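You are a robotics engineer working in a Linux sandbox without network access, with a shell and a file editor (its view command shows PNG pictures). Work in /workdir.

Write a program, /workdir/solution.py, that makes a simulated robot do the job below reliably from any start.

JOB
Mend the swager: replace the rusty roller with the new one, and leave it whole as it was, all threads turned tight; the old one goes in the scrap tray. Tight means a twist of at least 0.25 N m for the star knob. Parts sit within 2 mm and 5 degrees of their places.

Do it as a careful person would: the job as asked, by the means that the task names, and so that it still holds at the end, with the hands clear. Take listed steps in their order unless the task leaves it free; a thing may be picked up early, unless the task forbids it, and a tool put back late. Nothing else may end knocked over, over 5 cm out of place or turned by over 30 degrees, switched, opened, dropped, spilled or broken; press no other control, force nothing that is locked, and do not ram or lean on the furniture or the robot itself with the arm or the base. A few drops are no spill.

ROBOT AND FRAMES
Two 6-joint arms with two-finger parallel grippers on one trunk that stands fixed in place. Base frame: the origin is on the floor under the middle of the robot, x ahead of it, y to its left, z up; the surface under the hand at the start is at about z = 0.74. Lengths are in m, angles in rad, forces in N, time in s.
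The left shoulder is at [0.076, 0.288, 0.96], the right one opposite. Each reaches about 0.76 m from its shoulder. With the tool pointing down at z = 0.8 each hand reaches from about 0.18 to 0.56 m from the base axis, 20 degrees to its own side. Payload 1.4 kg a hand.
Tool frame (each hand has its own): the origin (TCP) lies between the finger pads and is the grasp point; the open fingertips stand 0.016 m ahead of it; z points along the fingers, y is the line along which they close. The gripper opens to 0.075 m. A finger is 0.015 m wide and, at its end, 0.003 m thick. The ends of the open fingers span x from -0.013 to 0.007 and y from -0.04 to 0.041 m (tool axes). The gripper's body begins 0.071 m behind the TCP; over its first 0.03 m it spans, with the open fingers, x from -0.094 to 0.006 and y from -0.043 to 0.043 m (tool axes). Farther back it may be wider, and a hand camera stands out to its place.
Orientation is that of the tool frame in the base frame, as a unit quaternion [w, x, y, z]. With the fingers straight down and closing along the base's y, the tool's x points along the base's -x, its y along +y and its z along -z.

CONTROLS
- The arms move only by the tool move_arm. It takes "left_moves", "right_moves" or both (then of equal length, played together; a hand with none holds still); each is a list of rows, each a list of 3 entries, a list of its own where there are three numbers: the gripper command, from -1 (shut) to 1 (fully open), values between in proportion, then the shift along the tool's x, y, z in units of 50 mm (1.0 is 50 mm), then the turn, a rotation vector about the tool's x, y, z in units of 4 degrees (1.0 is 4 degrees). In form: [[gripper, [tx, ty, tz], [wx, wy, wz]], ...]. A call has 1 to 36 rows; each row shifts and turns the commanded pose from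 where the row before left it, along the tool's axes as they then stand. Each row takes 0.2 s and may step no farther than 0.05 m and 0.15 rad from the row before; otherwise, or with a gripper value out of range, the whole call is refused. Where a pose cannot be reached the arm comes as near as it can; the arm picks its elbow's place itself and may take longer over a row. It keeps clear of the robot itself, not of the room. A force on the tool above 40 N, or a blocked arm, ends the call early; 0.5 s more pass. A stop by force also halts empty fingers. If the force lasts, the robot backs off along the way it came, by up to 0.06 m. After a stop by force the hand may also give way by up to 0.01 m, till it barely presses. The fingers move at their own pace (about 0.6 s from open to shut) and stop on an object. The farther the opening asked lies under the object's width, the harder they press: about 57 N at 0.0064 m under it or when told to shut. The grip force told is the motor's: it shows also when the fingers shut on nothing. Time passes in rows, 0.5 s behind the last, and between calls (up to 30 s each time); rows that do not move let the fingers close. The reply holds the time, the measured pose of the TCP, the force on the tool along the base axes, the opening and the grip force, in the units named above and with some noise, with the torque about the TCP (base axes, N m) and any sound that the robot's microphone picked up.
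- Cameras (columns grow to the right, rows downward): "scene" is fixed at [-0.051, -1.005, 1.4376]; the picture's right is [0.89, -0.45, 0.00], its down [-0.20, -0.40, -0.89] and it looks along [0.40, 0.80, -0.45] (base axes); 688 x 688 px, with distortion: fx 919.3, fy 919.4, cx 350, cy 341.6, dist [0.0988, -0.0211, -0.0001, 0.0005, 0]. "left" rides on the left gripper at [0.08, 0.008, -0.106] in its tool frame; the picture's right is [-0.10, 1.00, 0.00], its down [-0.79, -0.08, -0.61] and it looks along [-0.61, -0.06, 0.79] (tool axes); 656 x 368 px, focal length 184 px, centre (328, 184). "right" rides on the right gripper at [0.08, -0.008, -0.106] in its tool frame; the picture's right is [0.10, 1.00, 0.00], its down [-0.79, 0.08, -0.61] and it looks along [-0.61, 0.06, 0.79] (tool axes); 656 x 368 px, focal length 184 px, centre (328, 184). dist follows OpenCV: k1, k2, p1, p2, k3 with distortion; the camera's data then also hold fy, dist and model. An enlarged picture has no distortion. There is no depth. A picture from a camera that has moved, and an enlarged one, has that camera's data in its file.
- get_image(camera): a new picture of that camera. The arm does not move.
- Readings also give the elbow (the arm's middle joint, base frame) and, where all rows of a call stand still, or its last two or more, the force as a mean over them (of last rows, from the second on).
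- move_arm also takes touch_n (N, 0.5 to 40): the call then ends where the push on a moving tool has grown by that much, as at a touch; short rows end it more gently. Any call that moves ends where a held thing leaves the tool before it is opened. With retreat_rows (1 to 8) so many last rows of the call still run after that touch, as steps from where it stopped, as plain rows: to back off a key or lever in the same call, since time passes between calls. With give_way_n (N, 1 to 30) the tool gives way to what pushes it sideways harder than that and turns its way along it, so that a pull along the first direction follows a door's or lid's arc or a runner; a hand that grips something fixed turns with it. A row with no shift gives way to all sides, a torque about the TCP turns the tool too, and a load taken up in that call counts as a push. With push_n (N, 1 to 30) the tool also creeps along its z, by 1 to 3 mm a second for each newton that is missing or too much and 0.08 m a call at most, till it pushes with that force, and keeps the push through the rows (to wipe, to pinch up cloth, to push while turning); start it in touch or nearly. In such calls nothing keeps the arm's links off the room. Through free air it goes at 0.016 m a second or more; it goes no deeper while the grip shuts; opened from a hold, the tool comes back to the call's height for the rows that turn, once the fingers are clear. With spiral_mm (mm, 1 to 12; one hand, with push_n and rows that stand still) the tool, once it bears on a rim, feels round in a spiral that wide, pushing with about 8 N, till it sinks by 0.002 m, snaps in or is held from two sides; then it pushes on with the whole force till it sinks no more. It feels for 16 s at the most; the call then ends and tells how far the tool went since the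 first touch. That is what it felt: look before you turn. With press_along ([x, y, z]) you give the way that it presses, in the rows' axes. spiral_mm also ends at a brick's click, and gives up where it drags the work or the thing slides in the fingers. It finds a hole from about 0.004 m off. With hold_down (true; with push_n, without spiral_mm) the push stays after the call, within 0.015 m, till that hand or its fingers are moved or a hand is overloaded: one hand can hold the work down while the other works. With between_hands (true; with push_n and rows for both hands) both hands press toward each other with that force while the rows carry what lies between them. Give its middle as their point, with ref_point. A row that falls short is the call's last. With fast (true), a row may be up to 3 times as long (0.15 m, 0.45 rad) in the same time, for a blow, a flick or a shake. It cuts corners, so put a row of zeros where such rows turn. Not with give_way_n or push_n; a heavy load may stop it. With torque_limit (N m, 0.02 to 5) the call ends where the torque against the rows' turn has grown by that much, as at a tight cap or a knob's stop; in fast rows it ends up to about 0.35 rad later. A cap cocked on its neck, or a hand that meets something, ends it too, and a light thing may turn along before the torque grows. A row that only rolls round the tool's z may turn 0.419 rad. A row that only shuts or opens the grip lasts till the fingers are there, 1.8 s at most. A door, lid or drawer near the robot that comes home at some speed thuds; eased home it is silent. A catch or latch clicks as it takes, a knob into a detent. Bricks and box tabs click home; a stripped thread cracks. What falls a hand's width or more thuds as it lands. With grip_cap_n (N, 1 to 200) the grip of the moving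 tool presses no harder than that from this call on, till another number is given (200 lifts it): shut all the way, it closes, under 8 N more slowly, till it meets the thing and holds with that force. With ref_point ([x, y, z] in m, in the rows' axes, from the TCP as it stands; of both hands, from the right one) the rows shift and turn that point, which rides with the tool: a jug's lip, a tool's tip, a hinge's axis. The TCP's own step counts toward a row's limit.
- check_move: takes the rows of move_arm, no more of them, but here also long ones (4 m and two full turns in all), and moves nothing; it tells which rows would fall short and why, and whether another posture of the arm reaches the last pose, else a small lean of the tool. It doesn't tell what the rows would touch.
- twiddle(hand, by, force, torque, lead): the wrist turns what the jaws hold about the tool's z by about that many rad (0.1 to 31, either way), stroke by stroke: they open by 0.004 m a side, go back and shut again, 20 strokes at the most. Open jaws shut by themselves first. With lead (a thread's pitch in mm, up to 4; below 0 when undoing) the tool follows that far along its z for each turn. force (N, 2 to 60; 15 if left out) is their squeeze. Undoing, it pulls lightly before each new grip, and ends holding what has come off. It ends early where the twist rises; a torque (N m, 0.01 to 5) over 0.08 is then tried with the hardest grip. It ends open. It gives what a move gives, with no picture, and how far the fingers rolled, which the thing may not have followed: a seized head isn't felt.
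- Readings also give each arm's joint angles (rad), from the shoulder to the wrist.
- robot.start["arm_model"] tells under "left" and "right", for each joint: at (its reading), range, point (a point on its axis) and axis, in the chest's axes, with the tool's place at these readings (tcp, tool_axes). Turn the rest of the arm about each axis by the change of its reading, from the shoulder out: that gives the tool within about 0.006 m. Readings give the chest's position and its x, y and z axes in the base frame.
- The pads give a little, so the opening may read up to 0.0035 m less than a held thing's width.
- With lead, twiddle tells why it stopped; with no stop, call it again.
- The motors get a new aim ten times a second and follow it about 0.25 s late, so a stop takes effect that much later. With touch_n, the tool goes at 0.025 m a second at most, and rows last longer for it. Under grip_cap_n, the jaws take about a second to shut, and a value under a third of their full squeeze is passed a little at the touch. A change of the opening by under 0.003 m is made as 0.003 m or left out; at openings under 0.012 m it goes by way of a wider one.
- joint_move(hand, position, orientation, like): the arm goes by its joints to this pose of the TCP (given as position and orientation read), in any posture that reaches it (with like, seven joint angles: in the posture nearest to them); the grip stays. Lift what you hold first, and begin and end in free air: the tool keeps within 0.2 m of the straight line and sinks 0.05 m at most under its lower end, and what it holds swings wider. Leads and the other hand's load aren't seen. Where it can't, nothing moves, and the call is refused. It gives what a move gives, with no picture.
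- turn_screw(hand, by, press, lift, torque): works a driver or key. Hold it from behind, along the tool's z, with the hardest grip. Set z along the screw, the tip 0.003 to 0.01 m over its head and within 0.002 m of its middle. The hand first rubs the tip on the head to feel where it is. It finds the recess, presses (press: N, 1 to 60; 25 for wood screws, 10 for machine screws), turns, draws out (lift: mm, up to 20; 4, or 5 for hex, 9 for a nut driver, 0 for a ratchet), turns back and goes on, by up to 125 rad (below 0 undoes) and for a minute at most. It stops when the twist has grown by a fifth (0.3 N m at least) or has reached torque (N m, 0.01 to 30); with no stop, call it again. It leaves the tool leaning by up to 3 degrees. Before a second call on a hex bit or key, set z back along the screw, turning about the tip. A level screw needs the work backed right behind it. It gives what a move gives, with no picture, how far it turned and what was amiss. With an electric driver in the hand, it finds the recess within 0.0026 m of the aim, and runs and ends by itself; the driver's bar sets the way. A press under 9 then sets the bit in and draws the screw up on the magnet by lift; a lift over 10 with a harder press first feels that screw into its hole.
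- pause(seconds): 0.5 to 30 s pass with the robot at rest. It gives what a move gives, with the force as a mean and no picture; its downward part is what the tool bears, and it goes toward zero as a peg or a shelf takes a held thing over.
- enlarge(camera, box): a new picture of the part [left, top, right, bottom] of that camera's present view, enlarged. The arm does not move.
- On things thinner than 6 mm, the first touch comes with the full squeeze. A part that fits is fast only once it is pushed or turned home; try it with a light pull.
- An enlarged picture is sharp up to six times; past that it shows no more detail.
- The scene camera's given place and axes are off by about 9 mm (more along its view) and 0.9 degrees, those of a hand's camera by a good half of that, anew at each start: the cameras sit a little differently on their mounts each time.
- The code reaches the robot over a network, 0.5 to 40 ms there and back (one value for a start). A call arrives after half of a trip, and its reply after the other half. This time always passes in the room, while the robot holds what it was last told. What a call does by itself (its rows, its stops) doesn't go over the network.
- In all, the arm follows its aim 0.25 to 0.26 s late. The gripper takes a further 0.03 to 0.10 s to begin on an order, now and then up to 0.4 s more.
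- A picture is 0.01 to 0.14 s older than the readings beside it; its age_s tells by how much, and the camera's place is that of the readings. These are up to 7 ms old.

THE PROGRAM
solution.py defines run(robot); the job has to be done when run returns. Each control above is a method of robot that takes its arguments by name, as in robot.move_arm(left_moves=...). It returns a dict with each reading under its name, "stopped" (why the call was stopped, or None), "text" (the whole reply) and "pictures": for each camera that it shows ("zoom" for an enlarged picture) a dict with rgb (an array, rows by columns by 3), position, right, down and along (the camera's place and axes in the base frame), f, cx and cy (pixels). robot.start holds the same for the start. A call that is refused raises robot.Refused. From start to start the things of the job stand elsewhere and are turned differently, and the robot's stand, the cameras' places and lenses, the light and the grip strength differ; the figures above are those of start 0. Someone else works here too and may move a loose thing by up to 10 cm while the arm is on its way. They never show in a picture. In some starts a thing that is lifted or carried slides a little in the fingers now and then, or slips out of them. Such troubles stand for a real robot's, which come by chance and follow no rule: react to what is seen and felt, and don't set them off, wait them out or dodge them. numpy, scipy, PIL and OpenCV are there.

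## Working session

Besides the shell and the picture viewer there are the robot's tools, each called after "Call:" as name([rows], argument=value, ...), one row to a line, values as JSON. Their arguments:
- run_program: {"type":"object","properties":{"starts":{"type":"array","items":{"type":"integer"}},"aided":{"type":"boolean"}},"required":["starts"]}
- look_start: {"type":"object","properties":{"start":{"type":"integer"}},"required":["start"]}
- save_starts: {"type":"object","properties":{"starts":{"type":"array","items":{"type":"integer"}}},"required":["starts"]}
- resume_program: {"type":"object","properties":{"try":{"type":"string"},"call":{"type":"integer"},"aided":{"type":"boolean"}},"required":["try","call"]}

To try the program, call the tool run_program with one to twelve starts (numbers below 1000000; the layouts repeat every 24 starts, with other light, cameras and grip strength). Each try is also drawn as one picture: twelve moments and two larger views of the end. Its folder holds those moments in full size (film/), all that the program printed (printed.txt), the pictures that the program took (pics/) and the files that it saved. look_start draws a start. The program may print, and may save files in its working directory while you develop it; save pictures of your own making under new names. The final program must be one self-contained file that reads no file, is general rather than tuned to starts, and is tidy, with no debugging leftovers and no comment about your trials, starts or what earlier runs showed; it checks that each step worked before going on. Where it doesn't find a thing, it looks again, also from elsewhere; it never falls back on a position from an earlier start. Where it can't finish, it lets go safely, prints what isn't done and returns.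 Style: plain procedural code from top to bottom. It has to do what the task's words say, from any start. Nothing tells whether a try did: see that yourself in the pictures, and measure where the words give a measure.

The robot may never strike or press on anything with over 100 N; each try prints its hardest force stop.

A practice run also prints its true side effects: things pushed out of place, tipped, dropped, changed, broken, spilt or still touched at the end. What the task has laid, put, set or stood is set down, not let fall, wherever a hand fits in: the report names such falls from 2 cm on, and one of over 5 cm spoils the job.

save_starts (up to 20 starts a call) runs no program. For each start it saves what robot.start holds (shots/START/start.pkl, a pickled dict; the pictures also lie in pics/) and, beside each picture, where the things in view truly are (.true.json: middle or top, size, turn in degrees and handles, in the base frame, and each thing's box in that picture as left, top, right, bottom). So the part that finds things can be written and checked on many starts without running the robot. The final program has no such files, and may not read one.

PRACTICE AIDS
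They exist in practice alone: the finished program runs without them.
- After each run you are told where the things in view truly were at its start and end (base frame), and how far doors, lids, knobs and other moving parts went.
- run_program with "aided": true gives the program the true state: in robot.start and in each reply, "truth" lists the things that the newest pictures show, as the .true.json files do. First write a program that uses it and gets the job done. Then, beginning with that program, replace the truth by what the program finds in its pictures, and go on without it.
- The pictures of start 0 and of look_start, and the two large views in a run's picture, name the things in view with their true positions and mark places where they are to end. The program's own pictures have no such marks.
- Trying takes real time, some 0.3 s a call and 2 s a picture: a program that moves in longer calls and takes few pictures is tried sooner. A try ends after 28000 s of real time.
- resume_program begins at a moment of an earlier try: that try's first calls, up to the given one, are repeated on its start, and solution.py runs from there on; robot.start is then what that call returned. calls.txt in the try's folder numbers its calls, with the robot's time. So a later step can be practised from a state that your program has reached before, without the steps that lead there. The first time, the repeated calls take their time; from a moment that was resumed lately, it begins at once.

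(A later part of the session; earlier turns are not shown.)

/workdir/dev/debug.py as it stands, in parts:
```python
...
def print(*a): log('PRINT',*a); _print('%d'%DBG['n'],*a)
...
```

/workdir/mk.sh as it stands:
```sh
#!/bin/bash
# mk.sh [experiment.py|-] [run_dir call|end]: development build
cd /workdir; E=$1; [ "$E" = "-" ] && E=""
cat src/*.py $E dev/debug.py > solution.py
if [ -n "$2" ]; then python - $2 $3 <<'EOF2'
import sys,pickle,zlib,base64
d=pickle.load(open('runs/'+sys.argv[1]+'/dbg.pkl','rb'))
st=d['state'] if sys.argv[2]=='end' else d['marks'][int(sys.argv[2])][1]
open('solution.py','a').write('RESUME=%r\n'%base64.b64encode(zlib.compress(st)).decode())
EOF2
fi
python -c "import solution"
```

View /tmp/ends.png

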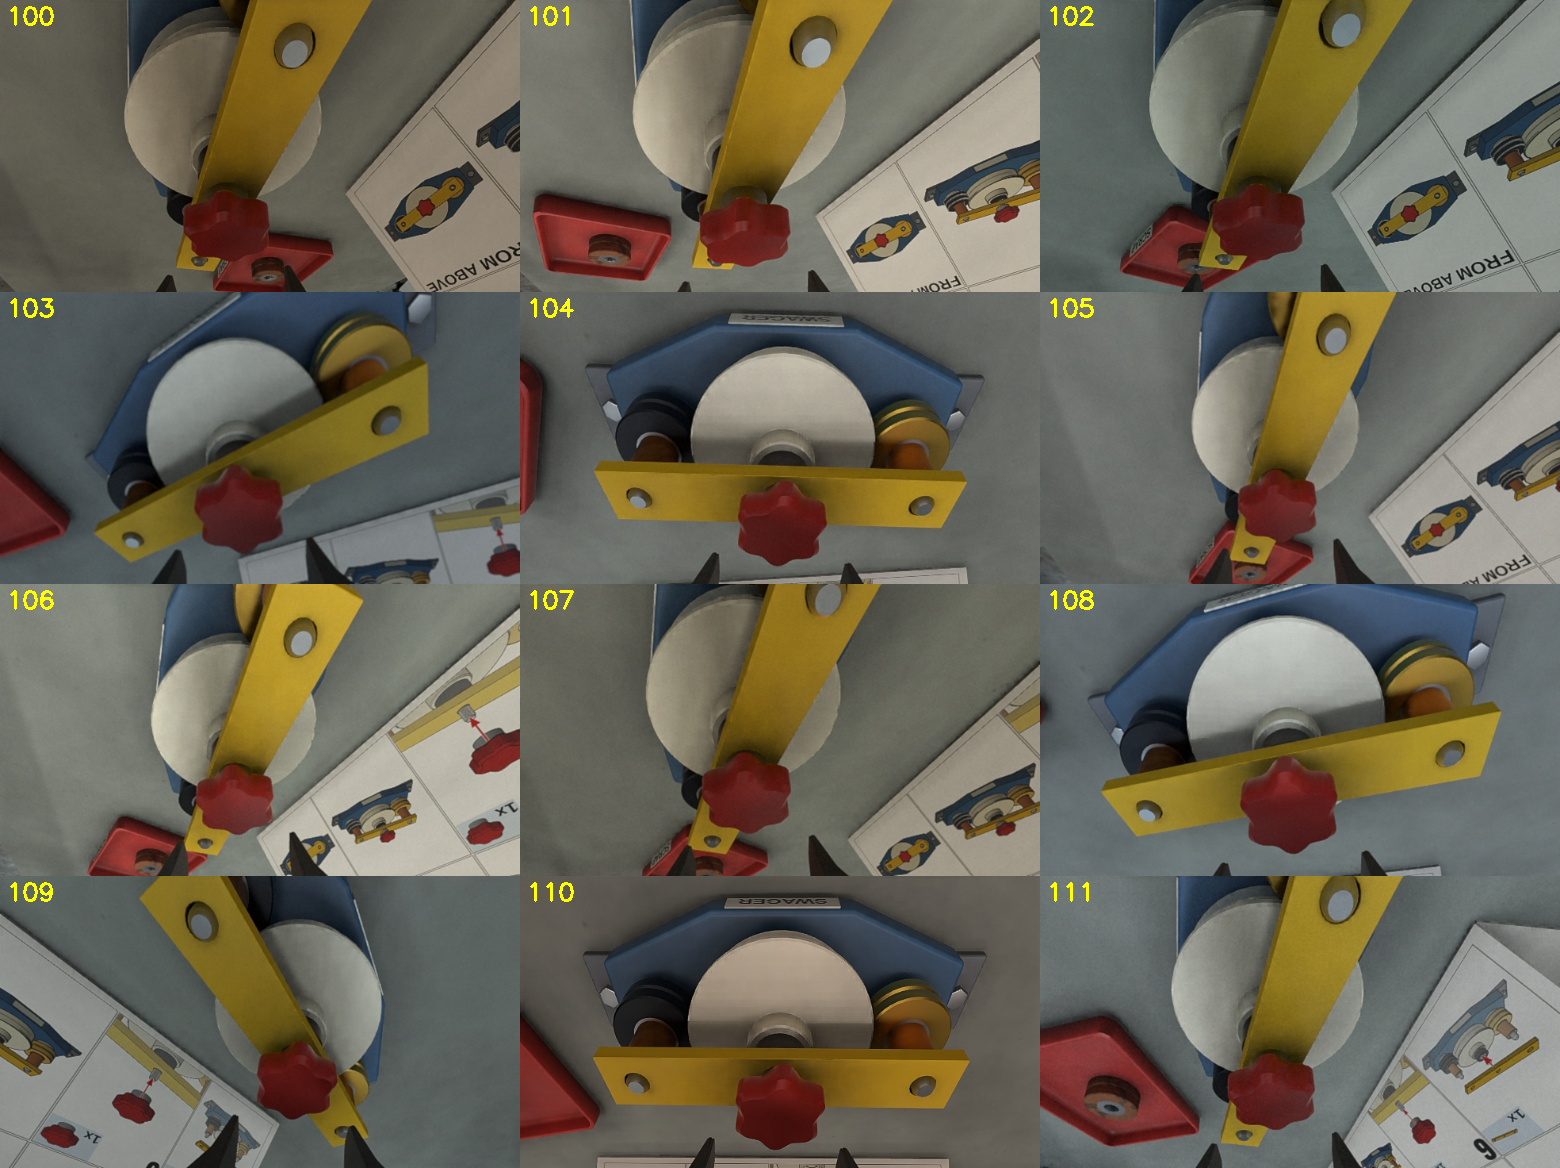

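Call:
run_program(starts=[112,113,114,115,116,117,118,119,120,121,122,123], aided=false)

```text
start 112: the program ran to its end; ended at 870 s after 572 calls; force stops 0; side effects: none; picture: runs/035_start112/film.png
truly, at the start (base frame, m): new roller middle [0.605, 0.223, 0.752], turned 51.0 degrees; black roller middle [0.48, 0.022, 0.792], turned -90.0 degrees; beading disc middle [0.48, 0.1, 0.801], turned -90.0 degrees; ring spacer middle [0.48, 0.1, 0.83], turned -90.0 degrees; bronze collar middle [0.48, 0.178, 0.82], turned -90.0 degrees; bronze collar middle [0.48, 0.022, 0.82], turned -90.0 degrees; bridge bar middle [0.48, 0.1, 0.843], turned -90.0 degrees; star knob middle [0.48, 0.1, 0.862], turned -90.0 degrees; rusty roller middle [0.48, 0.178, 0.792], turned -90.0 degrees; scrap tray top [0.372, -0.201, 0.744], turned -78.0 degrees; scrap tray middle [0.372, -0.201, 0.752], turned -78.0 degrees
truly, at the end (base frame, m): new roller middle [0.48, 0.178, 0.792], turned 39.0 degrees; black roller middle [0.48, 0.022, 0.792], turned -90.0 degrees; beading disc middle [0.48, 0.1, 0.801], turned -90.0 degrees; ring spacer middle [0.48, 0.1, 0.83], turned -90.0 degrees; bronze collar middle [0.48, 0.178, 0.82], turned -89.0 degrees; bronze collar middle [0.48, 0.022, 0.82], turned -90.0 degrees; bridge bar middle [0.48, 0.099, 0.843], turned -90.0 degrees; star knob middle [0.48, 0.1, 0.862], turned -97.0 degrees; rusty roller middle [0.374, -0.201, 0.756], turned -138.0 degrees; scrap tray top [0.372, -0.201, 0.744], turned -78.0 degrees; scrap tray middle [0.372, -0.201, 0.752], turned -78.0 degrees
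The swager is mended.

start 113: the program ran to its end; ended at 882 s after 584 calls; force stops 0; side effects: none; picture: runs/035_start113/film.png
truly, at the start (base frame, m): new roller middle [0.51, 0.162, 0.752], turned 77.0 degrees; black roller middle [0.48, -0.128, 0.792], turned -90.0 degrees; beading disc middle [0.48, -0.05, 0.801], turned -90.0 degrees; ring spacer middle [0.48, -0.05, 0.83], turned -90.0 degrees; bronze collar middle [0.48, 0.028, 0.82], turned -90.0 degrees; bronze collar middle [0.48, -0.128, 0.82], turned -90.0 degrees; bridge bar middle [0.48, -0.05, 0.843], turned -90.0 degrees; star knob middle [0.48, -0.05, 0.862], turned -90.0 degrees; rusty roller middle [0.48, 0.028, 0.792], turned -90.0 degrees; scrap tray top [0.372, -0.254, 0.744], turned -53.0 degrees; scrap tray middle [0.372, -0.254, 0.752], turned -53.0 degrees
truly, at the end (base frame, m): new roller middle [0.48, 0.028, 0.792], turned 66.0 degrees; black roller middle [0.48, -0.128, 0.792], turned -90.0 degrees; beading disc middle [0.48, -0.05, 0.801], turned -91.0 degrees; ring spacer middle [0.48, -0.05, 0.83], turned -90.0 degrees; bronze collar middle [0.48, 0.028, 0.82], turned -91.0 degrees; bronze collar middle [0.48, -0.128, 0.82], turned -90.0 degrees; bridge bar middle [0.48, -0.05, 0.843], turned -90.0 degrees; star knob middle [0.48, -0.05, 0.862], turned 143.0 degrees; rusty roller middle [0.376, -0.252, 0.756], turned -68.0 degrees; scrap tray top [0.372, -0.254, 0.744], turned -53.0 degrees; scrap tray middle [0.372, -0.254, 0.752], turned -53.0 degrees
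The swager is mended.

start 114: the program ran to its end; ended at 856 s after 560 calls; force stops 0; side effects: none; picture: runs/035_start114/film.png
truly, at the start (base frame, m): new roller middle [0.448, 0.172, 0.752], turned 76.0 degrees; black roller middle [0.43, -0.178, 0.792], turned -90.0 degrees; beading disc middle [0.43, -0.1, 0.801], turned -90.0 degrees; ring spacer middle [0.43, -0.1, 0.83], turned -90.0 degrees; bronze collar middle [0.43, -0.022, 0.82], turned -90.0 degrees; bronze collar middle [0.43, -0.178, 0.82], turned -90.0 degrees; bridge bar middle [0.43, -0.1, 0.843], turned -90.0 degrees; star knob middle [0.43, -0.1, 0.862], turned -90.0 degrees; rusty roller middle [0.43, -0.022, 0.792], turned -90.0 degrees; scrap tray top [0.342, -0.317, 0.744], turned -54.0 degrees; scrap tray middle [0.342, -0.317, 0.752], turned -54.0 degrees; leaflet middle [0.642, -0.022, 0.873], turned -96.0 degrees
truly, at the end (base frame, m): new roller middle [0.43, -0.022, 0.792], turned 51.0 degrees; black roller middle [0.43, -0.178, 0.792], turned -90.0 degrees; beading disc middle [0.43, -0.1, 0.801], turned -166.0 degrees; ring spacer middle [0.43, -0.1, 0.83], turned 0.0 degrees; bronze collar middle [0.43, -0.022, 0.82], turned -90.0 degrees; bronze collar middle [0.43, -0.178, 0.82], turned -90.0 degrees; bridge bar middle [0.43, -0.1, 0.843], turned -90.0 degrees; star knob middle [0.43, -0.1, 0.862], turned -96.0 degrees; rusty roller middle [0.345, -0.321, 0.756], turned -159.0 degrees; scrap tray top [0.342, -0.317, 0.744], turned -54.0 degrees; scrap tray middle [0.342, -0.317, 0.752], turned -54.0 degrees; purple tea tin middle [0.29, 0.75, 0.773], turned -90.0 degrees; orange tea tin middle [0.375, 0.75, 0.773], turned -90.0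 degrees
The swager is mended.

start 115: the program ran to its end; ended at 817 s after 528 calls; force stops 0; side effects: none; picture: runs/035_start115/film.png
truly, at the start (base frame, m): new roller middle [0.284, 0.216, 0.752], turned 89.0 degrees; black roller middle [0.43, 0.022, 0.792], turned -90.0 degrees; beading disc middle [0.43, 0.1, 0.801], turned -90.0 degrees; ring spacer middle [0.43, 0.1, 0.83], turned -90.0 degrees; bronze collar middle [0.43, 0.178, 0.82], turned -90.0 degrees; bronze collar middle [0.43, 0.022, 0.82], turned -90.0 degrees; bridge bar middle [0.43, 0.1, 0.843], turned -90.0 degrees; star knob middle [0.43, 0.1, 0.862], turned -90.0 degrees; rusty roller middle [0.43, 0.178, 0.792], turned -90.0 degrees; scrap tray top [0.48, -0.135, 0.744], turned -63.0 degrees; scrap tray middle [0.48, -0.135, 0.752], turned -63.0 degrees; leaflet middle [0.684, 0.234, 0.873], turned -80.0 degrees
truly, at the end (base frame, m): new roller middle [0.43, 0.178, 0.792], turned 136.0 degrees; black roller middle [0.43, 0.022, 0.792], turned -90.0 degrees; beading disc middle [0.43, 0.1, 0.801], turned -90.0 degrees; ring spacer middle [0.43, 0.1, 0.83], turned -90.0 degrees; bronze collar middle [0.43, 0.178, 0.82], turned -90.0 degrees; bronze collar middle [0.43, 0.022, 0.82], turned -90.0 degrees; bridge bar middle [0.43, 0.1, 0.843], turned -90.0 degrees; star knob middle [0.43, 0.1, 0.862], turned 24.0 degrees; rusty roller middle [0.484, -0.137, 0.756], turned -108.0 degrees; scrap tray top [0.48, -0.135, 0.744], turned -63.0 degrees; scrap tray middle [0.48, -0.135, 0.752], turned -63.0 degrees
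The swager is mended.

start 116: the program ran to its end; ended at 839 s after 574 calls; force stops 0; side effects: none; picture: runs/035_start116/film.png
truly, at the start (base frame, m): new roller middle [0.516, 0.222, 0.752], turned -158.0 degrees; black roller middle [0.48, -0.078, 0.792], turned -90.0 degrees; beading disc middle [0.48, 0.0, 0.801], turned -90.0 degrees; ring spacer middle [0.48, 0.0, 0.83], turned -90.0 degrees; bronze collar middle [0.48, 0.078, 0.82], turned -90.0 degrees; bronze collar middle [0.48, -0.078, 0.82], turned -90.0 degrees; bridge bar middle [0.48, 0.0, 0.843], turned -90.0 degrees; star knob middle [0.48, 0.0, 0.862], turned -90.0 degrees; rusty roller middle [0.48, 0.078, 0.792], turned -90.0 degrees; scrap tray top [0.386, -0.219, 0.744], turned -67.0 degrees; scrap tray middle [0.386, -0.219, 0.752], turned -67.0 degrees; leaflet middle [0.715, 0.013, 0.873], turned -100.0 degrees
truly, at the end (base frame, m): new roller middle [0.48, 0.078, 0.792], turned -174.0 degrees; black roller middle [0.48, -0.078, 0.792], turned -90.0 degrees; beading disc middle [0.48, 0.0, 0.801], turned 150.0 degrees; ring spacer middle [0.48, 0.0, 0.83], turned -91.0 degrees; bronze collar middle [0.48, 0.078, 0.82], turned -91.0 degrees; bronze collar middle [0.48, -0.078, 0.82], turned -90.0 degrees; bridge bar middle [0.48, 0.0, 0.843], turned -90.0 degrees; star knob middle [0.48, 0.0, 0.862], turned -100.0 degrees; rusty roller middle [0.386, -0.221, 0.756], turned -110.0 degrees; scrap tray top [0.386, -0.219, 0.744], turned -67.0 degrees; scrap tray middle [0.386, -0.219, 0.752], turned -67.0 degrees
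The swager is mended.

start 117: the program ran to its end; ended at 863 s after 573 calls; force stops 0; side effects: none; picture: runs/035_start117/film.png
truly, at the start (base frame, m): new roller middle [0.299, 0.228, 0.752], turned 40.0 degrees; black roller middle [0.43, -0.028, 0.792], turned -90.0 degrees; beading disc middle [0.43, 0.05, 0.801], turned -90.0 degrees; ring spacer middle [0.43, 0.05, 0.83], turned -90.0 degrees; bronze collar middle [0.43, 0.128, 0.82], turned -90.0 degrees; bronze collar middle [0.43, -0.028, 0.82], turned -90.0 degrees; bridge bar middle [0.43, 0.05, 0.843], turned -90.0 degrees; star knob middle [0.43, 0.05, 0.862], turned -90.0 degrees; rusty roller middle [0.43, 0.128, 0.792], turned -90.0 degrees; scrap tray top [0.375, -0.251, 0.744], turned -92.0 degrees; scrap tray middle [0.375, -0.251, 0.752], turned -92.0 degrees; leaflet middle [0.692, 0.002, 0.873], turned -73.0 degrees
truly, at the end (base frame, m): new roller middle [0.43, 0.128, 0.792], turned 66.0 degrees; black roller middle [0.43, -0.028, 0.792], turned -90.0 degrees; beading disc middle [0.43, 0.05, 0.801], turned -90.0 degrees; ring spacer middle [0.43, 0.05, 0.83], turned -90.0 degrees; bronze collar middle [0.43, 0.128, 0.82], turned -91.0 degrees; bronze collar middle [0.43, -0.028, 0.82], turned -90.0 degrees; bridge bar middle [0.431, 0.05, 0.843], turned -90.0 degrees; star knob middle [0.43, 0.05, 0.862], turned -97.0 degrees; rusty roller middle [0.373, -0.258, 0.756], turned -122.0 degrees; scrap tray top [0.375, -0.251, 0.744], turned -92.0 degrees; scrap tray middle [0.375, -0.251, 0.752], turned -92.0 degrees
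The new roller slipped out of the fingers.
The swager is mended.

start 118: the program ran to its end; ended at 1030 s after 708 calls; force stops 0; side effects: none; picture: runs/035_start118/film.png
truly, at the start (base frame, m): new roller middle [0.345, 0.203, 0.752], turned -154.0 degrees; black roller middle [0.48, -0.178, 0.792], turned -90.0 degrees; beading disc middle [0.48, -0.1, 0.801], turned -90.0 degrees; ring spacer middle [0.48, -0.1, 0.83], turned -90.0 degrees; bronze collar middle [0.48, -0.022, 0.82], turned -90.0 degrees; bronze collar middle [0.48, -0.178, 0.82], turned -90.0 degrees; bridge bar middle [0.48, -0.1, 0.843], turned -90.0 degrees; star knob middle [0.48, -0.1, 0.862], turned -90.0 degrees; rusty roller middle [0.48, -0.022, 0.792], turned -90.0 degrees; scrap tray top [0.487, -0.419, 0.744], turned -66.0 degrees; scrap tray middle [0.487, -0.419, 0.752], turned -66.0 degrees
truly, at the end (base frame, m): new roller middle [0.48, -0.022, 0.792], turned -142.0 degrees; black roller middle [0.48, -0.178, 0.792], turned -90.0 degrees; beading disc middle [0.48, -0.1, 0.801], turned -75.0 degrees; ring spacer middle [0.48, -0.1, 0.83], turned -90.0 degrees; bronze collar middle [0.48, -0.022, 0.82], turned 30.0 degrees; bronze collar middle [0.48, -0.178, 0.82], turned -90.0 degrees; bridge bar middle [0.481, -0.1, 0.843], turned -90.0 degrees; star knob middle [0.48, -0.1, 0.862], turned 143.0 degrees; rusty roller middle [0.493, -0.42, 0.756], turned -126.0 degrees; scrap tray top [0.487, -0.419, 0.744], turned -66.0 degrees; scrap tray middle [0.487, -0.419, 0.752], turned -66.0 degrees; purple tea tin middle [0.34, 0.75, 0.773], turned -90.0 degrees
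The knob slipped out of the fingers.
The leaning knob slipped out of the fingers.
The knob is not between the fingers.
The swager is mended.

start 119: the program ran to its end; ended at 852 s after 549 calls; force stops 0; side effects: none; picture: runs/035_start119/film.png
truly, at the start (base frame, m): new roller middle [0.386, -0.032, 0.752], turned -86.0 degrees; black roller middle [0.48, -0.078, 0.792], turned -90.0 degrees; beading disc middle [0.48, 0.0, 0.801], turned -90.0 degrees; ring spacer middle [0.48, 0.0, 0.83], turned -90.0 degrees; bronze collar middle [0.48, 0.078, 0.82], turned -90.0 degrees; bronze collar middle [0.48, -0.078, 0.82], turned -90.0 degrees; bridge bar middle [0.48, 0.0, 0.843], turned -90.0 degrees; star knob middle [0.48, 0.0, 0.862], turned -90.0 degrees; rusty roller middle [0.48, 0.078, 0.792], turned -90.0 degrees; scrap tray top [0.432, -0.242, 0.744], turned -106.0 degrees; scrap tray middle [0.432, -0.242, 0.752], turned -106.0 degrees
truly, at the end (base frame, m): new roller middle [0.48, 0.078, 0.792], turned -106.0 degrees; black roller middle [0.48, -0.078, 0.792], turned -90.0 degrees; beading disc middle [0.48, 0.0, 0.801], turned -90.0 degrees; ring spacer middle [0.48, 0.0, 0.83], turned -90.0 degrees; bronze collar middle [0.48, 0.078, 0.82], turned -91.0 degrees; bronze collar middle [0.48, -0.078, 0.82], turned -90.0 degrees; bridge bar middle [0.48, -0.001, 0.843], turned -90.0 degrees; star knob middle [0.48, 0.0, 0.862], turned -102.0 degrees; rusty roller middle [0.442, -0.241, 0.756], turned -91.0 degrees; scrap tray top [0.432, -0.242, 0.744], turned -106.0 degrees; scrap tray middle [0.432, -0.242, 0.752], turned -106.0 degrees
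The swager is mended.

start 120: the program ran to its end; ended at 923 s after 589 calls; force stops 0; side effects: none; picture: runs/035_start120/film.png
truly, at the start (base frame, m): new roller middle [0.529, 0.267, 0.752], turned 114.0 degrees; black roller middle [0.48, -0.078, 0.792], turned -90.0 degrees; beading disc middle [0.48, 0.0, 0.801], turned -90.0 degrees; ring spacer middle [0.48, 0.0, 0.83], turned -90.0 degrees; bronze collar middle [0.48, 0.078, 0.82], turned -90.0 degrees; bronze collar middle [0.48, -0.078, 0.82], turned -90.0 degrees; bridge bar middle [0.48, 0.0, 0.843], turned -90.0 degrees; star knob middle [0.48, 0.0, 0.862], turned -90.0 degrees; rusty roller middle [0.48, 0.078, 0.792], turned -90.0 degrees; scrap tray top [0.413, -0.27, 0.744], turned -108.0 degrees; scrap tray middle [0.413, -0.27, 0.752], turned -108.0 degrees
truly, at the end (base frame, m): new roller middle [0.48, 0.078, 0.792], turned 81.0 degrees; black roller middle [0.48, -0.078, 0.792], turned -90.0 degrees; beading disc middle [0.48, 0.0, 0.801], turned -91.0 degrees; ring spacer middle [0.48, -0.001, 0.83], turned -91.0 degrees; bronze collar middle [0.48, 0.078, 0.82], turned -61.0 degrees; bronze collar middle [0.48, -0.078, 0.82], turned -90.0 degrees; bridge bar middle [0.48, 0.0, 0.843], turned -90.0 degrees; star knob middle [0.48, 0.0, 0.862], turned -38.0 degrees; rusty roller middle [0.422, -0.269, 0.756], turned -107.0 degrees; scrap tray top [0.413, -0.27, 0.744], turned -108.0 degrees; scrap tray middle [0.413, -0.27, 0.752], turned -108.0 degrees
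The knob is not between the fingers.
The swager is mended.

start 121: the program ran to its end; ended at 833 s after 564 calls; force stops 0; side effects: none; picture: runs/035_start121/film.png
truly, at the start (base frame, m): new roller middle [0.413, 0.264, 0.752], turned -156.0 degrees; black roller middle [0.43, -0.028, 0.792], turned -90.0 degrees; beading disc middle [0.43, 0.05, 0.801], turned -90.0 degrees; ring spacer middle [0.43, 0.05, 0.83], turned -90.0 degrees; bronze collar middle [0.43, 0.128, 0.82], turned -90.0 degrees; bronze collar middle [0.43, -0.028, 0.82], turned -90.0 degrees; bridge bar middle [0.43, 0.05, 0.843], turned -90.0 degrees; star knob middle [0.43, 0.05, 0.862], turned -90.0 degrees; rusty roller middle [0.43, 0.128, 0.792], turned -90.0 degrees; scrap tray top [0.327, -0.234, 0.744], turned -62.0 degrees; scrap tray middle [0.327, -0.234, 0.752], turned -62.0 degrees; leaflet middle [0.689, -0.078, 0.873], turned -82.0 degrees
truly, at the end (base frame, m): new roller middle [0.43, 0.128, 0.792], turned -178.0 degrees; black roller middle [0.43, -0.028, 0.792], turned -90.0 degrees; beading disc middle [0.43, 0.05, 0.801], turned -150.0 degrees; ring spacer middle [0.43, 0.05, 0.83], turned -90.0 degrees; bronze collar middle [0.43, 0.128, 0.82], turned -90.0 degrees; bronze collar middle [0.43, -0.028, 0.82], turned -90.0 degrees; bridge bar middle [0.43, 0.051, 0.843], turned -90.0 degrees; star knob middle [0.43, 0.05, 0.862], turned 142.0 degrees; rusty roller middle [0.326, -0.241, 0.756], turned -122.0 degrees; scrap tray top [0.327, -0.234, 0.744], turned -62.0 degrees; scrap tray middle [0.327, -0.234, 0.752], turned -62.0 degrees
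The bar is not where it was.
The swager is mended.

start 122: the program ran to its end; ended at 858 s after 588 calls; force stops 1, the hardest at 55 N; side effects: none; picture: runs/035_start122/film.png
truly, at the start (base frame, m): new roller middle [0.596, 0.275, 0.752], turned 59.0 degrees; black roller middle [0.48, 0.022, 0.792], turned -90.0 degrees; beading disc middle [0.48, 0.1, 0.801], turned -90.0 degrees; ring spacer middle [0.48, 0.1, 0.83], turned -90.0 degrees; bronze collar middle [0.48, 0.178, 0.82], turned -90.0 degrees; bronze collar middle [0.48, 0.022, 0.82], turned -90.0 degrees; bridge bar middle [0.48, 0.1, 0.843], turned -90.0 degrees; star knob middle [0.48, 0.1, 0.862], turned -90.0 degrees; rusty roller middle [0.48, 0.178, 0.792], turned -90.0 degrees; scrap tray top [0.489, -0.194, 0.744], turned -127.0 degrees; scrap tray middle [0.489, -0.194, 0.752], turned -127.0 degrees
truly, at the end (base frame, m): new roller middle [0.48, 0.178, 0.792], turned 42.0 degrees; black roller middle [0.48, 0.022, 0.792], turned -90.0 degrees; beading disc middle [0.48, 0.1, 0.801], turned -95.0 degrees; ring spacer middle [0.48, 0.1, 0.83], turned -90.0 degrees; bronze collar middle [0.48, 0.178, 0.82], turned -90.0 degrees; bronze collar middle [0.48, 0.022, 0.82], turned -90.0 degrees; bridge bar middle [0.48, 0.1, 0.843], turned -90.0 degrees; star knob middle [0.48, 0.1, 0.862], turned 144.0 degrees; rusty roller middle [0.49, -0.198, 0.756], turned -129.0 degrees; scrap tray top [0.489, -0.194, 0.744], turned -127.0 degrees; scrap tray middle [0.489, -0.194, 0.752], turned -127.0 degrees
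The rusty roller slipped out of the fingers.
The new roller slipped out of the fingers.
The swager is mended.

start 123: the program ran to its end; ended at 893 s after 583 calls; force stops 0; side effects: none; picture: runs/035_start123/film.png
truly, at the start (base frame, m): new roller middle [0.553, 0.166, 0.752], turned 125.0 degrees; black roller middle [0.43, -0.078, 0.792], turned -90.0 degrees; beading disc middle [0.43, 0.0, 0.801], turned -90.0 degrees; ring spacer middle [0.43, 0.0, 0.83], turned -90.0 degrees; bronze collar middle [0.43, 0.078, 0.82], turned -90.0 degrees; bronze collar middle [0.43, -0.078, 0.82], turned -90.0 degrees; bridge bar middle [0.43, 0.0, 0.843], turned -90.0 degrees; star knob middle [0.43, 0.0, 0.862], turned -90.0 degrees; rusty roller middle [0.43, 0.078, 0.792], turned -90.0 degrees; scrap tray top [0.466, -0.301, 0.744], turned -68.0 degrees; scrap tray middle [0.466, -0.301, 0.752], turned -68.0 degrees
truly, at the end (base frame, m): new roller middle [0.43, 0.078, 0.792], turned 110.0 degrees; black roller middle [0.43, -0.078, 0.792], turned -90.0 degrees; beading disc middle [0.43, 0.0, 0.801], turned -91.0 degrees; ring spacer middle [0.43, 0.0, 0.83], turned -90.0 degrees; bronze collar middle [0.43, 0.078, 0.82], turned -91.0 degrees; bronze collar middle [0.43, -0.078, 0.82], turned -90.0 degrees; bridge bar middle [0.43, 0.0, 0.843], turned -90.0 degrees; star knob middle [0.43, 0.0, 0.862], turned -96.0 degrees; rusty roller middle [0.471, -0.303, 0.756], turned -112.0 degrees; scrap tray top [0.466, -0.301, 0.744], turned -68.0 degrees; scrap tray middle [0.466, -0.301, 0.752], turned -68.0 degrees
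The swager is mended.
```

```bash
cd /workdir && cat runs/035_start122/printed.txt; grep -v -E "^[0-9]+ [0-9.]+ s (move_arm|enlarge|get_image)$" runs/035_start122/calls.txt | head; ls runs/035_start122/film; ls runs/035_start122/pics | grep png | tr '\n' ' ' | cut -c1-2500; sed -n 150,400p runs/035_start122/calls.txt | awk '{printf "%s:%s:%s ", $1,$2,substr($4,1,1)}'
```

```text
The rusty roller slipped out of the fingers.
The new roller slipped out of the fingers.
The swager is mended.
00_0s.png
01_37s.png
02_71s.png
03_94s.png
04_138s.png
05_201s.png
06_282s.png
07_389s.png
08_538s.png
09_640s.png
10_750s.png
11_858s.png
000_left.png 000_right.png 000_scene.png 003_zoom.png 007_zoom.png 009_right.png 011_right.png 012_zoom.png 016_left.png 017_zoom.png 019_right.png 020_zoom.png 021_left.png 022_zoom.png 025_zoom.png 026_zoom.png 155_zoom.png 157_left.png 158_zoom.png 167_zoom.png 169_zoom.png 176_zoom.png 179_left.png 180_zoom.png 188_zoom.png 190_zoom.png 197_zoom.png 199_left.png 200_zoom.png 201_zoom.png 210_zoom.png 212_zoom.png 220_zoom.png 223_left.png 224_zoom.png 232_zoom.png 234_zoom.png 241_zoom.png 243_left.png 244_zoom.png 252_zoom.png 255_zoom.png 264_left.png 265_zoom.png 266_zoom.png 268_zoom.png 274_zoom.png 276_zoom.png 277_zoom.png 284_zoom.png 286_left.png 287_zoom.png 289_left.png 290_zoom.png 298_zoom.png 302_left.png 303_zoom.png 305_left.png 306_zoom.png 315_zoom.png 317_zoom.png 318_zoom.png 321_zoom.png 331_zoom.png 337_left.png 338_zoom.png 344_zoom.png 346_zoom.png 347_zoom.png 350_zoom.png 351_zoom.png 352_zoom.png 357_zoom.png 360_zoom.png 371_zoom.png 376_left.png 377_zoom.png 383_zoom.png 385_zoom.png 386_zoom.png 388_zoom.png 389_zoom.png 390_zoom.png 396_zoom.png 403_zoom.png 408_left.png 409_zoom.png 415_zoom.png 418_zoom.png 419_zoom.png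 424_zoom.png 433_zoom.png 438_left.png 439_zoom.png 445_zoom.png 448_zoom.png 449_zoom.png 454_zoom.png 459_zoom.png 464_zoom.png 475_zoom.png 481_left.png 482_zoom.png 488_zoom.png 490_zoom.png 491_zoom.png 496_zoom.png 501_zoom.png 506_zoom.png 515_zoom.png 518_zoom.png 523_zoom.png 524_zoom.png 637_zoom.png 638_zoom.png 640_right.png 641_zoom.png 642_zoom.png 
150:271.5:m 151:272.6:m 152:273.6:m 153:274.5:m 154:275.9:m 155:275.9:e 156:279.4:m 157:279.4:e 158:280.4:m 159:281.7:m 160:282.6:m 161:283.6:m 162:286.1:m 163:286.1:e 164:289.1:m 165:289.1:g 166:289.2:e 167:289.4:e 168:291.1:m 169:292.3:m 170:293.5:m 171:294.6:m 172:295.6:m 173:296.5:m 174:298.0:m 175:298.1:e 176:301.9:m 177:302.0:e 178:303.2:m 179:304.3:m 180:305.2:m 181:306.2:m 182:307.1:m 183:308.0:m 184:310.4:m 185:310.4:e 186:314.8:m 187:314.8:g 188:314.9:e 189:316.7:m 190:317.9:m 191:319.0:m 192:320.1:m 193:321.1:m 194:322.0:m 195:323.5:m 196:323.5:e 197:328.0:m 198:328.0:e 199:329.0:m 200:330.1:m 201:331.1:m 202:332.5:m 203:335.9:m 204:335.9:e 205:339.3:m 206:339.3:g 207:339.5:e 208:341.3:m 209:342.2:m 210:343.2:m 211:344.1:m 212:345.1:m 213:346.0:m 214:347.5:m 215:347.6:e 216:351.1:m 217:351.1:e 218:352.1:m 219:353.4:m 220:354.4:m 221:355.3:m 222:356.7:m 223:358.0:m 224:359.5:m 225:360.6:m 226:360.6:g 227:360.7:e 228:360.8:e 229:362.7:m 230:362.8:e 231:363.8:m 232:365.1:m 233:366.5:m 234:369.7:m 235:369.7:e 236:373.5:m 237:373.6:e 238:373.6:e 239:376.1:m 240:377.1:m 241:378.2:m 242:379.1:m 243:380.1:m 244:381.6:m 245:381.6:e 246:386.4:m 247:386.4:g 248:386.6:e 249:388.1:m 250:388.1:g 251:388.3:e 252:389.2:m 253:390.6:m 254:391.5:m 255:392.4:m 256:393.9:m 257:395.4:m 258:395.4:e 259:397.6:m 260:399.5:m 261:400.7:m 262:400.7:g 263:400.8:e 264:403.1:m 265:403.1:g 266:403.3:e 267:404.3:m 268:405.6:m 269:406.5:m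 270:407.5:m 271:408.4:m 272:409.8:m 273:411.4:m 274:411.4:e 275:414.0:m 276:414.0:e 277:414.1:e 278:415.1:m 279:416.0:m 280:416.0:e 281:417.0:m 282:417.9:m 283:418.9:m 284:419.8:m 285:421.1:m 286:422.5:m 287:423.8:m 288:425.2:m 289:426.5:m 290:426.5:e 291:427.5:m 292:429.3:m 293:431.2:m 294:433.8:m 295:433.9:g 296:434.0:e 297:435.0:m 298:436.3:m 299:437.2:m 300:438.7:m 301:440.2:m 302:440.2:e 303:443.7:m 304:443.7:e 305:443.8:e 306:444.8:m 307:445.7:m 308:445.7:e 309:445.8:e 310:445.9:e 311:447.0:m 312:448.0:m 313:448.9:m 314:449.8:m 315:449.9:e 316:450.8:m 317:451.8:m 318:451.8:e 319:452.8:m 320:453.7:m 321:454.6:m 322:455.6:m 323:456.5:m 324:457.8:m 325:459.2:m 326:460.5:m 327:461.8:m 328:461.9:e 329:462.9:m 330:463.8:m 331:465.3:m 332:469.6:m 333:469.6:g 334:469.7:e 335:470.6:m 336:471.8:m 337:472.7:m 338:474.1:m 339:475.7:m 340:475.7:e 341:479.7:m 342:479.8:e 343:479.8:e 344:480.8:m 345:480.8:e 346:480.9:e 347:481.0:e 348:482.4:m 349:483.3:m 350:484.2:m 351:485.2:m 352:485.2:e 353:486.2:m 354:487.1:m 355:488.0:m 356:489.0:m 357:489.9:m 358:491.2:m 359:491.3:e 360:492.2:m 361:493.2:m 362:494.5:m 363:498.5:m 364:498.5:g 365:498.6:e 366:499.8:m 367:501.1:m 368:502.0:m 369:503.1:m 370:504.7:m 371:504.7:e 372:507.9:m 373:507.9:e 374:508.0:e 375:509.0:m 376:509.9:m 377:510.9:m 378:511.8:m 379:511.8:e 380:512.8:m 381:513.7:m 382:514.7:m 383:515.6:m 384:516.9:m 385:518.3:m 386:519.6:m 387:520.5:m 388:520.5:e 389:521.5:m 390:522.5:m 391:524.0:m 392:527.2:m 393:527.2:g 394:527.3:e 395:528.5:m 396:529.6:m 397:530.5:m 398:531.9:m 399:533.5:m 400:533.5:e 
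```

View /workdir/runs/035_start122/film.png

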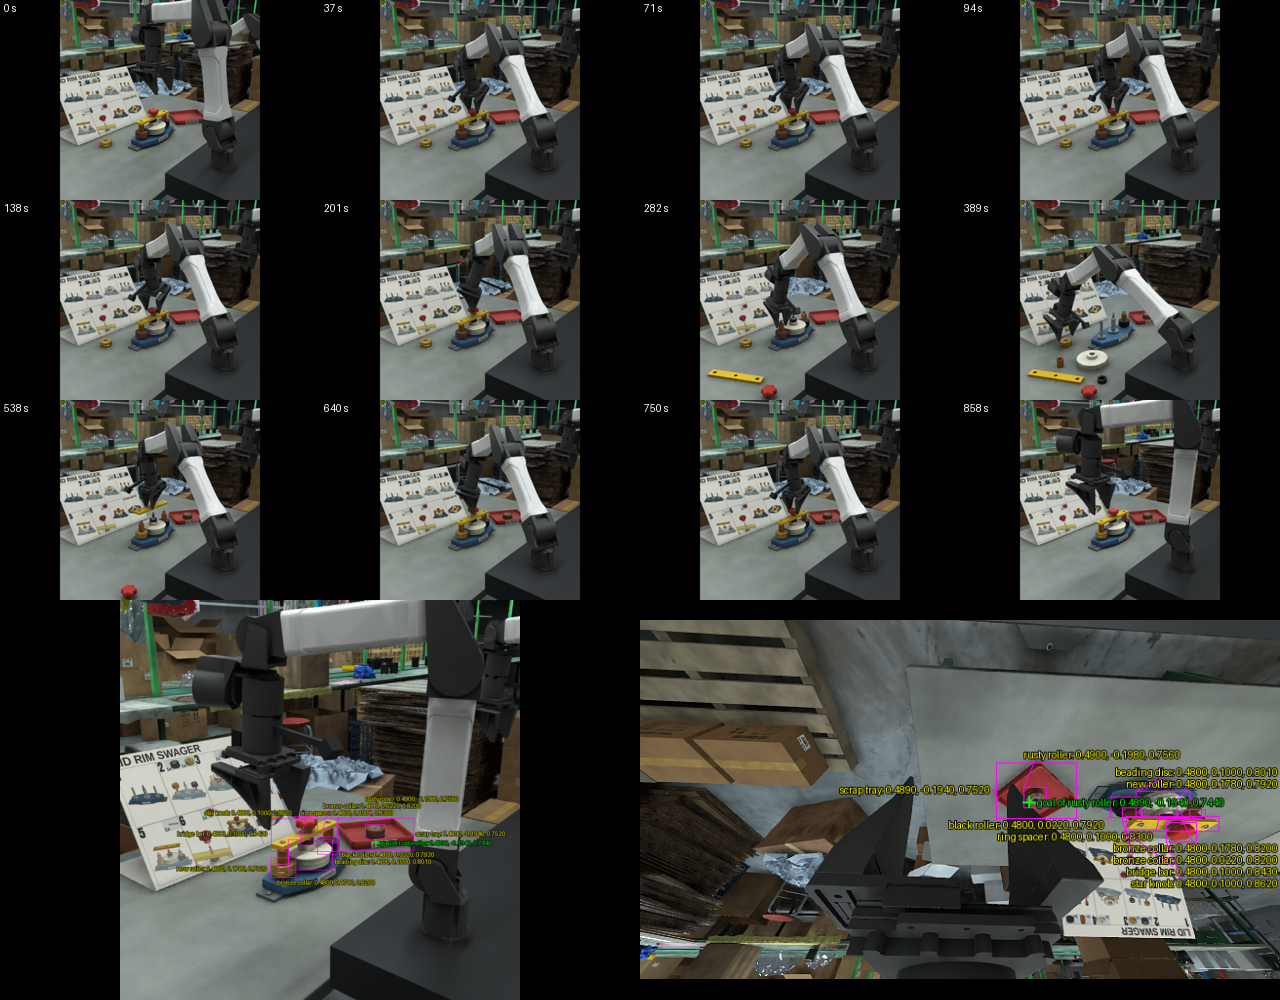

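```bash
cd /workdir && cat src/*.py | cmp - dev/final_a.py && ./mk.sh - && echo debug build
```

```text
debug build
```

Call:
run_program(starts=[122,120], aided=true)

```text
start 122: the program ran to its end; ended at 835 s after 547 calls; force stops 0; side effects: none; picture: runs/036_start122/film.png
truly, at the start (base frame, m): new roller middle [0.596, 0.275, 0.752], turned 59.0 degrees; black roller middle [0.48, 0.022, 0.792], turned -90.0 degrees; beading disc middle [0.48, 0.1, 0.801], turned -90.0 degrees; ring spacer middle [0.48, 0.1, 0.83], turned -90.0 degrees; bronze collar middle [0.48, 0.178, 0.82], turned -90.0 degrees; bronze collar middle [0.48, 0.022, 0.82], turned -90.0 degrees; bridge bar middle [0.48, 0.1, 0.843], turned -90.0 degrees; star knob middle [0.48, 0.1, 0.862], turned -90.0 degrees; rusty roller middle [0.48, 0.178, 0.792], turned -90.0 degrees; scrap tray top [0.489, -0.194, 0.744], turned -127.0 degrees; scrap tray middle [0.489, -0.194, 0.752], turned -127.0 degrees
truly, at the end (base frame, m): new roller middle [0.48, 0.178, 0.792], turned 45.0 degrees; black roller middle [0.48, 0.022, 0.792], turned -90.0 degrees; beading disc middle [0.48, 0.1, 0.801], turned -89.0 degrees; ring spacer middle [0.48, 0.1, 0.83], turned -90.0 degrees; bronze collar middle [0.48, 0.178, 0.82], turned -90.0 degrees; bronze collar middle [0.48, 0.022, 0.82], turned -90.0 degrees; bridge bar middle [0.48, 0.099, 0.843], turned -90.0 degrees; star knob middle [0.48, 0.1, 0.862], turned 145.0 degrees; rusty roller middle [0.49, -0.2, 0.756], turned -131.0 degrees; scrap tray top [0.489, -0.194, 0.744], turned -127.0 degrees; scrap tray middle [0.489, -0.194, 0.752], turned -127.0 degrees
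369 The bar slipped out of the fingers.
547 The swager is mended.

start 120: the program ran to its end; ended at 901 s after 586 calls; force stops 0; side effects: none; picture: runs/036_start120/film.png
truly, at the start (base frame, m): new roller middle [0.529, 0.267, 0.752], turned 114.0 degrees; black roller middle [0.48, -0.078, 0.792], turned -90.0 degrees; beading disc middle [0.48, 0.0, 0.801], turned -90.0 degrees; ring spacer middle [0.48, 0.0, 0.83], turned -90.0 degrees; bronze collar middle [0.48, 0.078, 0.82], turned -90.0 degrees; bronze collar middle [0.48, -0.078, 0.82], turned -90.0 degrees; bridge bar middle [0.48, 0.0, 0.843], turned -90.0 degrees; star knob middle [0.48, 0.0, 0.862], turned -90.0 degrees; rusty roller middle [0.48, 0.078, 0.792], turned -90.0 degrees; scrap tray top [0.413, -0.27, 0.744], turned -108.0 degrees; scrap tray middle [0.413, -0.27, 0.752], turned -108.0 degrees
truly, at the end (base frame, m): new roller middle [0.48, 0.078, 0.792], turned 81.0 degrees; black roller middle [0.48, -0.078, 0.792], turned -90.0 degrees; beading disc middle [0.48, 0.0, 0.801], turned -105.0 degrees; ring spacer middle [0.48, 0.0, 0.83], turned -91.0 degrees; bronze collar middle [0.48, 0.078, 0.82], turned -60.0 degrees; bronze collar middle [0.48, -0.078, 0.82], turned -90.0 degrees; bridge bar middle [0.48, 0.0, 0.843], turned -90.0 degrees; star knob middle [0.48, 0.0, 0.862], turned -96.0 degrees; rusty roller middle [0.42, -0.271, 0.756], turned -107.0 degrees; scrap tray top [0.413, -0.27, 0.744], turned -108.0 degrees; scrap tray middle [0.413, -0.27, 0.752], turned -108.0 degrees
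586 The swager is mended.
```

```bash
cd /workdir && python - <<'EOF'
c=[l.split() for l in open('runs/035_start122/calls.txt') if l[0].isdigit()]
t=0;out=[]
for x in c:
    out.append('%s:%.1f%s'%(x[0],float(x[1])-t,'' if x[-1]=='move_arm' else x[-1][0])); t=float(x[1])
print(' '.join(out))
EOF
cat > solution.py <<'EOF'
def run(robot):
    s = robot.start
    print("stopped:", s.get("stopped"))
    print(str(s.get("text"))[:900])
EOF
cp solution.py dev/probe_stop.py
```

```text
1:0.9 2:1.6 3:0.0e 4:1.2 5:1.5 6:0.1e 7:2.0 8:0.0g 9:1.4 10:0.0g 11:0.1e 12:2.8 13:1.9 14:0.1g 15:0.1e 16:2.2 17:0.0g 18:0.1e 19:0.1g 20:0.0e 21:3.9 22:0.0e 23:0.1e 24:1.2 25:1.4 26:0.9 27:0.9 28:1.0 29:0.9 30:1.4 31:2.2 32:1.1 33:0.9 34:4.0 35:1.1 36:4.1 37:1.0 38:0.9 39:4.0 40:1.4 41:4.2 42:0.9 43:0.9 44:4.0 45:1.4 46:4.2 47:0.9 48:0.9 49:4.1 50:1.4 51:4.2 52:0.9 53:0.9 54:4.0 55:1.4 56:4.2 57:0.9 58:0.9 59:4.0 60:1.4 61:4.2 62:0.9 63:0.9 64:4.0 65:1.4 66:4.2 67:0.9 68:0.9 69:4.0 70:1.4 71:4.2 72:0.9 73:0.9 74:4.0 75:1.5 76:4.2 77:0.9 78:1.0 79:3.9 80:1.4 81:4.2 82:0.9 83:1.0 84:3.9 85:1.4 86:4.2 87:0.9 88:1.0 89:3.9 90:1.8 91:4.2 92:0.9 93:1.0 94:3.9 95:1.5 96:4.1 97:0.9 98:1.0 99:3.9 100:1.4 101:4.2 102:0.9 103:1.0 104:3.9 105:1.4 106:4.2 107:0.9 108:0.9 109:4.0 110:1.4 111:4.2 112:0.9 113:1.0 114:3.9 115:1.4 116:4.2 117:0.9 118:1.0 119:4.0 120:1.4 121:4.2 122:0.9 123:1.5 124:0.0e 125:4.3 126:0.0g 127:0.1e 128:1.8 129:0.9 130:1.2 131:1.1 132:0.9 133:1.0 134:1.5 135:0.0e 136:4.1 137:0.0e 138:1.0 139:1.1 140:1.0 141:0.9 142:1.4 143:2.0 144:0.0e 145:4.8 146:0.0g 147:0.2e 148:1.7 149:1.2 150:1.1 151:1.1 152:1.0 153:0.9 154:1.4 155:0.0e 156:3.5 157:0.0e 158:1.0 159:1.3 160:0.9 161:1.0 162:2.5 163:0.0e 164:3.0 165:0.0g 166:0.1e 167:0.2e 168:1.7 169:1.2 170:1.2 171:1.1 172:1.0 173:0.9 174:1.5 175:0.1e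 176:3.8 177:0.1e 178:1.2 179:1.1 180:0.9 181:1.0 182:0.9 183:0.9 184:2.4 185:0.0e 186:4.4 187:0.0g 188:0.1e 189:1.8 190:1.2 191:1.1 192:1.1 193:1.0 194:0.9 195:1.5 196:0.0e 197:4.5 198:0.0e 199:1.0 200:1.1 201:1.0 202:1.4 203:3.4 204:0.0e 205:3.4 206:0.0g 207:0.2e 208:1.8 209:0.9 210:1.0 211:0.9 212:1.0 213:0.9 214:1.5 215:0.1e 216:3.5 217:0.0e 218:1.0 219:1.3 220:1.0 221:0.9 222:1.4 223:1.3 224:1.5 225:1.1 226:0.0g 227:0.1e 228:0.1e 229:1.9 230:0.1e 231:1.0 232:1.3 233:1.4 234:3.2 235:0.0e 236:3.8 237:0.1e 238:0.0e 239:2.5 240:1.0 241:1.1 242:0.9 243:1.0 244:1.5 245:0.0e 246:4.8 247:0.0g 248:0.2e 249:1.5 250:0.0g 251:0.2e 252:0.9 253:1.4 254:0.9 255:0.9 256:1.5 257:1.5 258:0.0e 259:2.2 260:1.9 261:1.2 262:0.0g 263:0.1e 264:2.3 265:0.0g 266:0.2e 267:1.0 268:1.3 269:0.9 270:1.0 271:0.9 272:1.4 273:1.6 274:0.0e 275:2.6 276:0.0e 277:0.1e 278:1.0 279:0.9 280:0.0e 281:1.0 282:0.9 283:1.0 284:0.9 285:1.3 286:1.4 287:1.3 288:1.4 289:1.3 290:0.0e 291:1.0 292:1.8 293:1.9 294:2.6 295:0.1g 296:0.1e 297:1.0 298:1.3 299:0.9 300:1.5 301:1.5 302:0.0e 303:3.5 304:0.0e 305:0.1e 306:1.0 307:0.9 308:0.0e 309:0.1e 310:0.1e 311:1.1 312:1.0 313:0.9 314:0.9 315:0.1e 316:0.9 317:1.0 318:0.0e 319:1.0 320:0.9 321:0.9 322:1.0 323:0.9 324:1.3 325:1.4 326:1.3 327:1.3 328:0.1e 329:1.0 330:0.9 331:1.5 332:4.3 333:0.0g 334:0.1e 335:0.9 336:1.2 337:0.9 338:1.4 339:1.6 340:0.0e 341:4.0 342:0.1e 343:0.0e 344:1.0 345:0.0e 346:0.1e 347:0.1e 348:1.4 349:0.9 350:0.9 351:1.0 352:0.0e 353:1.0 354:0.9 355:0.9 356:1.0 357:0.9 358:1.3 359:0.1e 360:0.9 361:1.0 362:1.3 363:4.0 364:0.0g 365:0.1e 366:1.2 367:1.3 368:0.9 369:1.1 370:1.6 371:0.0e 372:3.2 373:0.0e 374:0.1e 375:1.0 376:0.9 377:1.0 378:0.9 379:0.0e 380:1.0 381:0.9 382:1.0 383:0.9 384:1.3 385:1.4 386:1.3 387:0.9 388:0.0e 389:1.0 390:1.0 391:1.5 392:3.2 393:0.0g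 394:0.1e 395:1.2 396:1.1 397:0.9 398:1.4 399:1.6 400:0.0e 401:4.6 402:0.0e 403:0.1e 404:1.0 405:0.9 406:0.9 407:1.0 408:0.0e 409:1.0 410:1.0 411:0.9 412:1.0 413:0.0e 414:1.0 415:0.9 416:1.0 417:1.0 418:0.0e 419:1.0 420:0.9 421:0.9 422:1.0 423:0.9 424:0.9 425:1.0 426:0.9 427:1.3 428:1.4 429:0.0e 430:1.0 431:0.9 432:1.3 433:6.9 434:0.0g 435:0.0e 436:1.0 437:1.4 438:0.9 439:1.4 440:1.6 441:0.0e 442:4.2 443:0.1e 444:0.1e 445:1.0 446:0.9 447:0.9 448:0.9 449:0.1e 450:1.0 451:0.9 452:1.0 453:0.9 454:0.0e 455:1.0 456:0.9 457:1.0 458:0.9 459:0.0e 460:1.0 461:1.0 462:0.9 463:0.9 464:1.0 465:0.9 466:0.9 467:1.0 468:0.0e 469:7.4 470:0.1e 471:1.0 472:0.9 473:1.5 474:1.4 475:0.0e 476:0.1e 477:1.0 478:1.4 479:0.9 480:1.0 481:1.4 482:3.3 483:1.0 484:1.1 485:4.0 486:1.4 487:4.5 488:1.0 489:0.9 490:3.9 491:1.5 492:4.5 493:1.0 494:0.9 495:4.0 496:1.4 497:4.1 498:1.0 499:0.9 500:3.9 501:1.0 502:4.9 503:0.9 504:1.0 505:3.9 506:1.4 507:5.4 508:0.9 509:0.9 510:4.0 511:1.4 512:4.8 513:0.9 514:0.9 515:4.0 516:1.4 517:4.3 518:0.9 519:0.9 520:4.0 521:1.6 522:4.2 523:0.9 524:0.9 525:4.0 526:1.4 527:4.1 528:1.0 529:0.9 530:4.0 531:1.4 532:4.6 533:0.9 534:0.9 535:4.0 536:1.4 537:4.2 538:0.9 539:0.9 540:4.0 541:1.0 542:4.2 543:0.9 544:0.9 545:4.0 546:0.9 547:4.1 548:1.0 549:0.9 550:4.0 551:1.4 552:8.0 553:0.9 554:0.9 555:4.0 556:1.4 557:7.2 558:0.9 559:0.9 560:4.0 561:1.1 562:7.6 563:0.9 564:0.9 565:4.0 566:1.4 567:8.0 568:0.9 569:1.0 570:3.9 571:1.0 572:2.7 573:1.3 574:1.3 575:1.4 576:1.3 577:1.3 578:1.4 579:1.3 580:0.9 581:0.9 582:1.6 583:0.0e 584:0.1e 585:3.9 586:0.0g 587:0.1e 588:0.1e
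```

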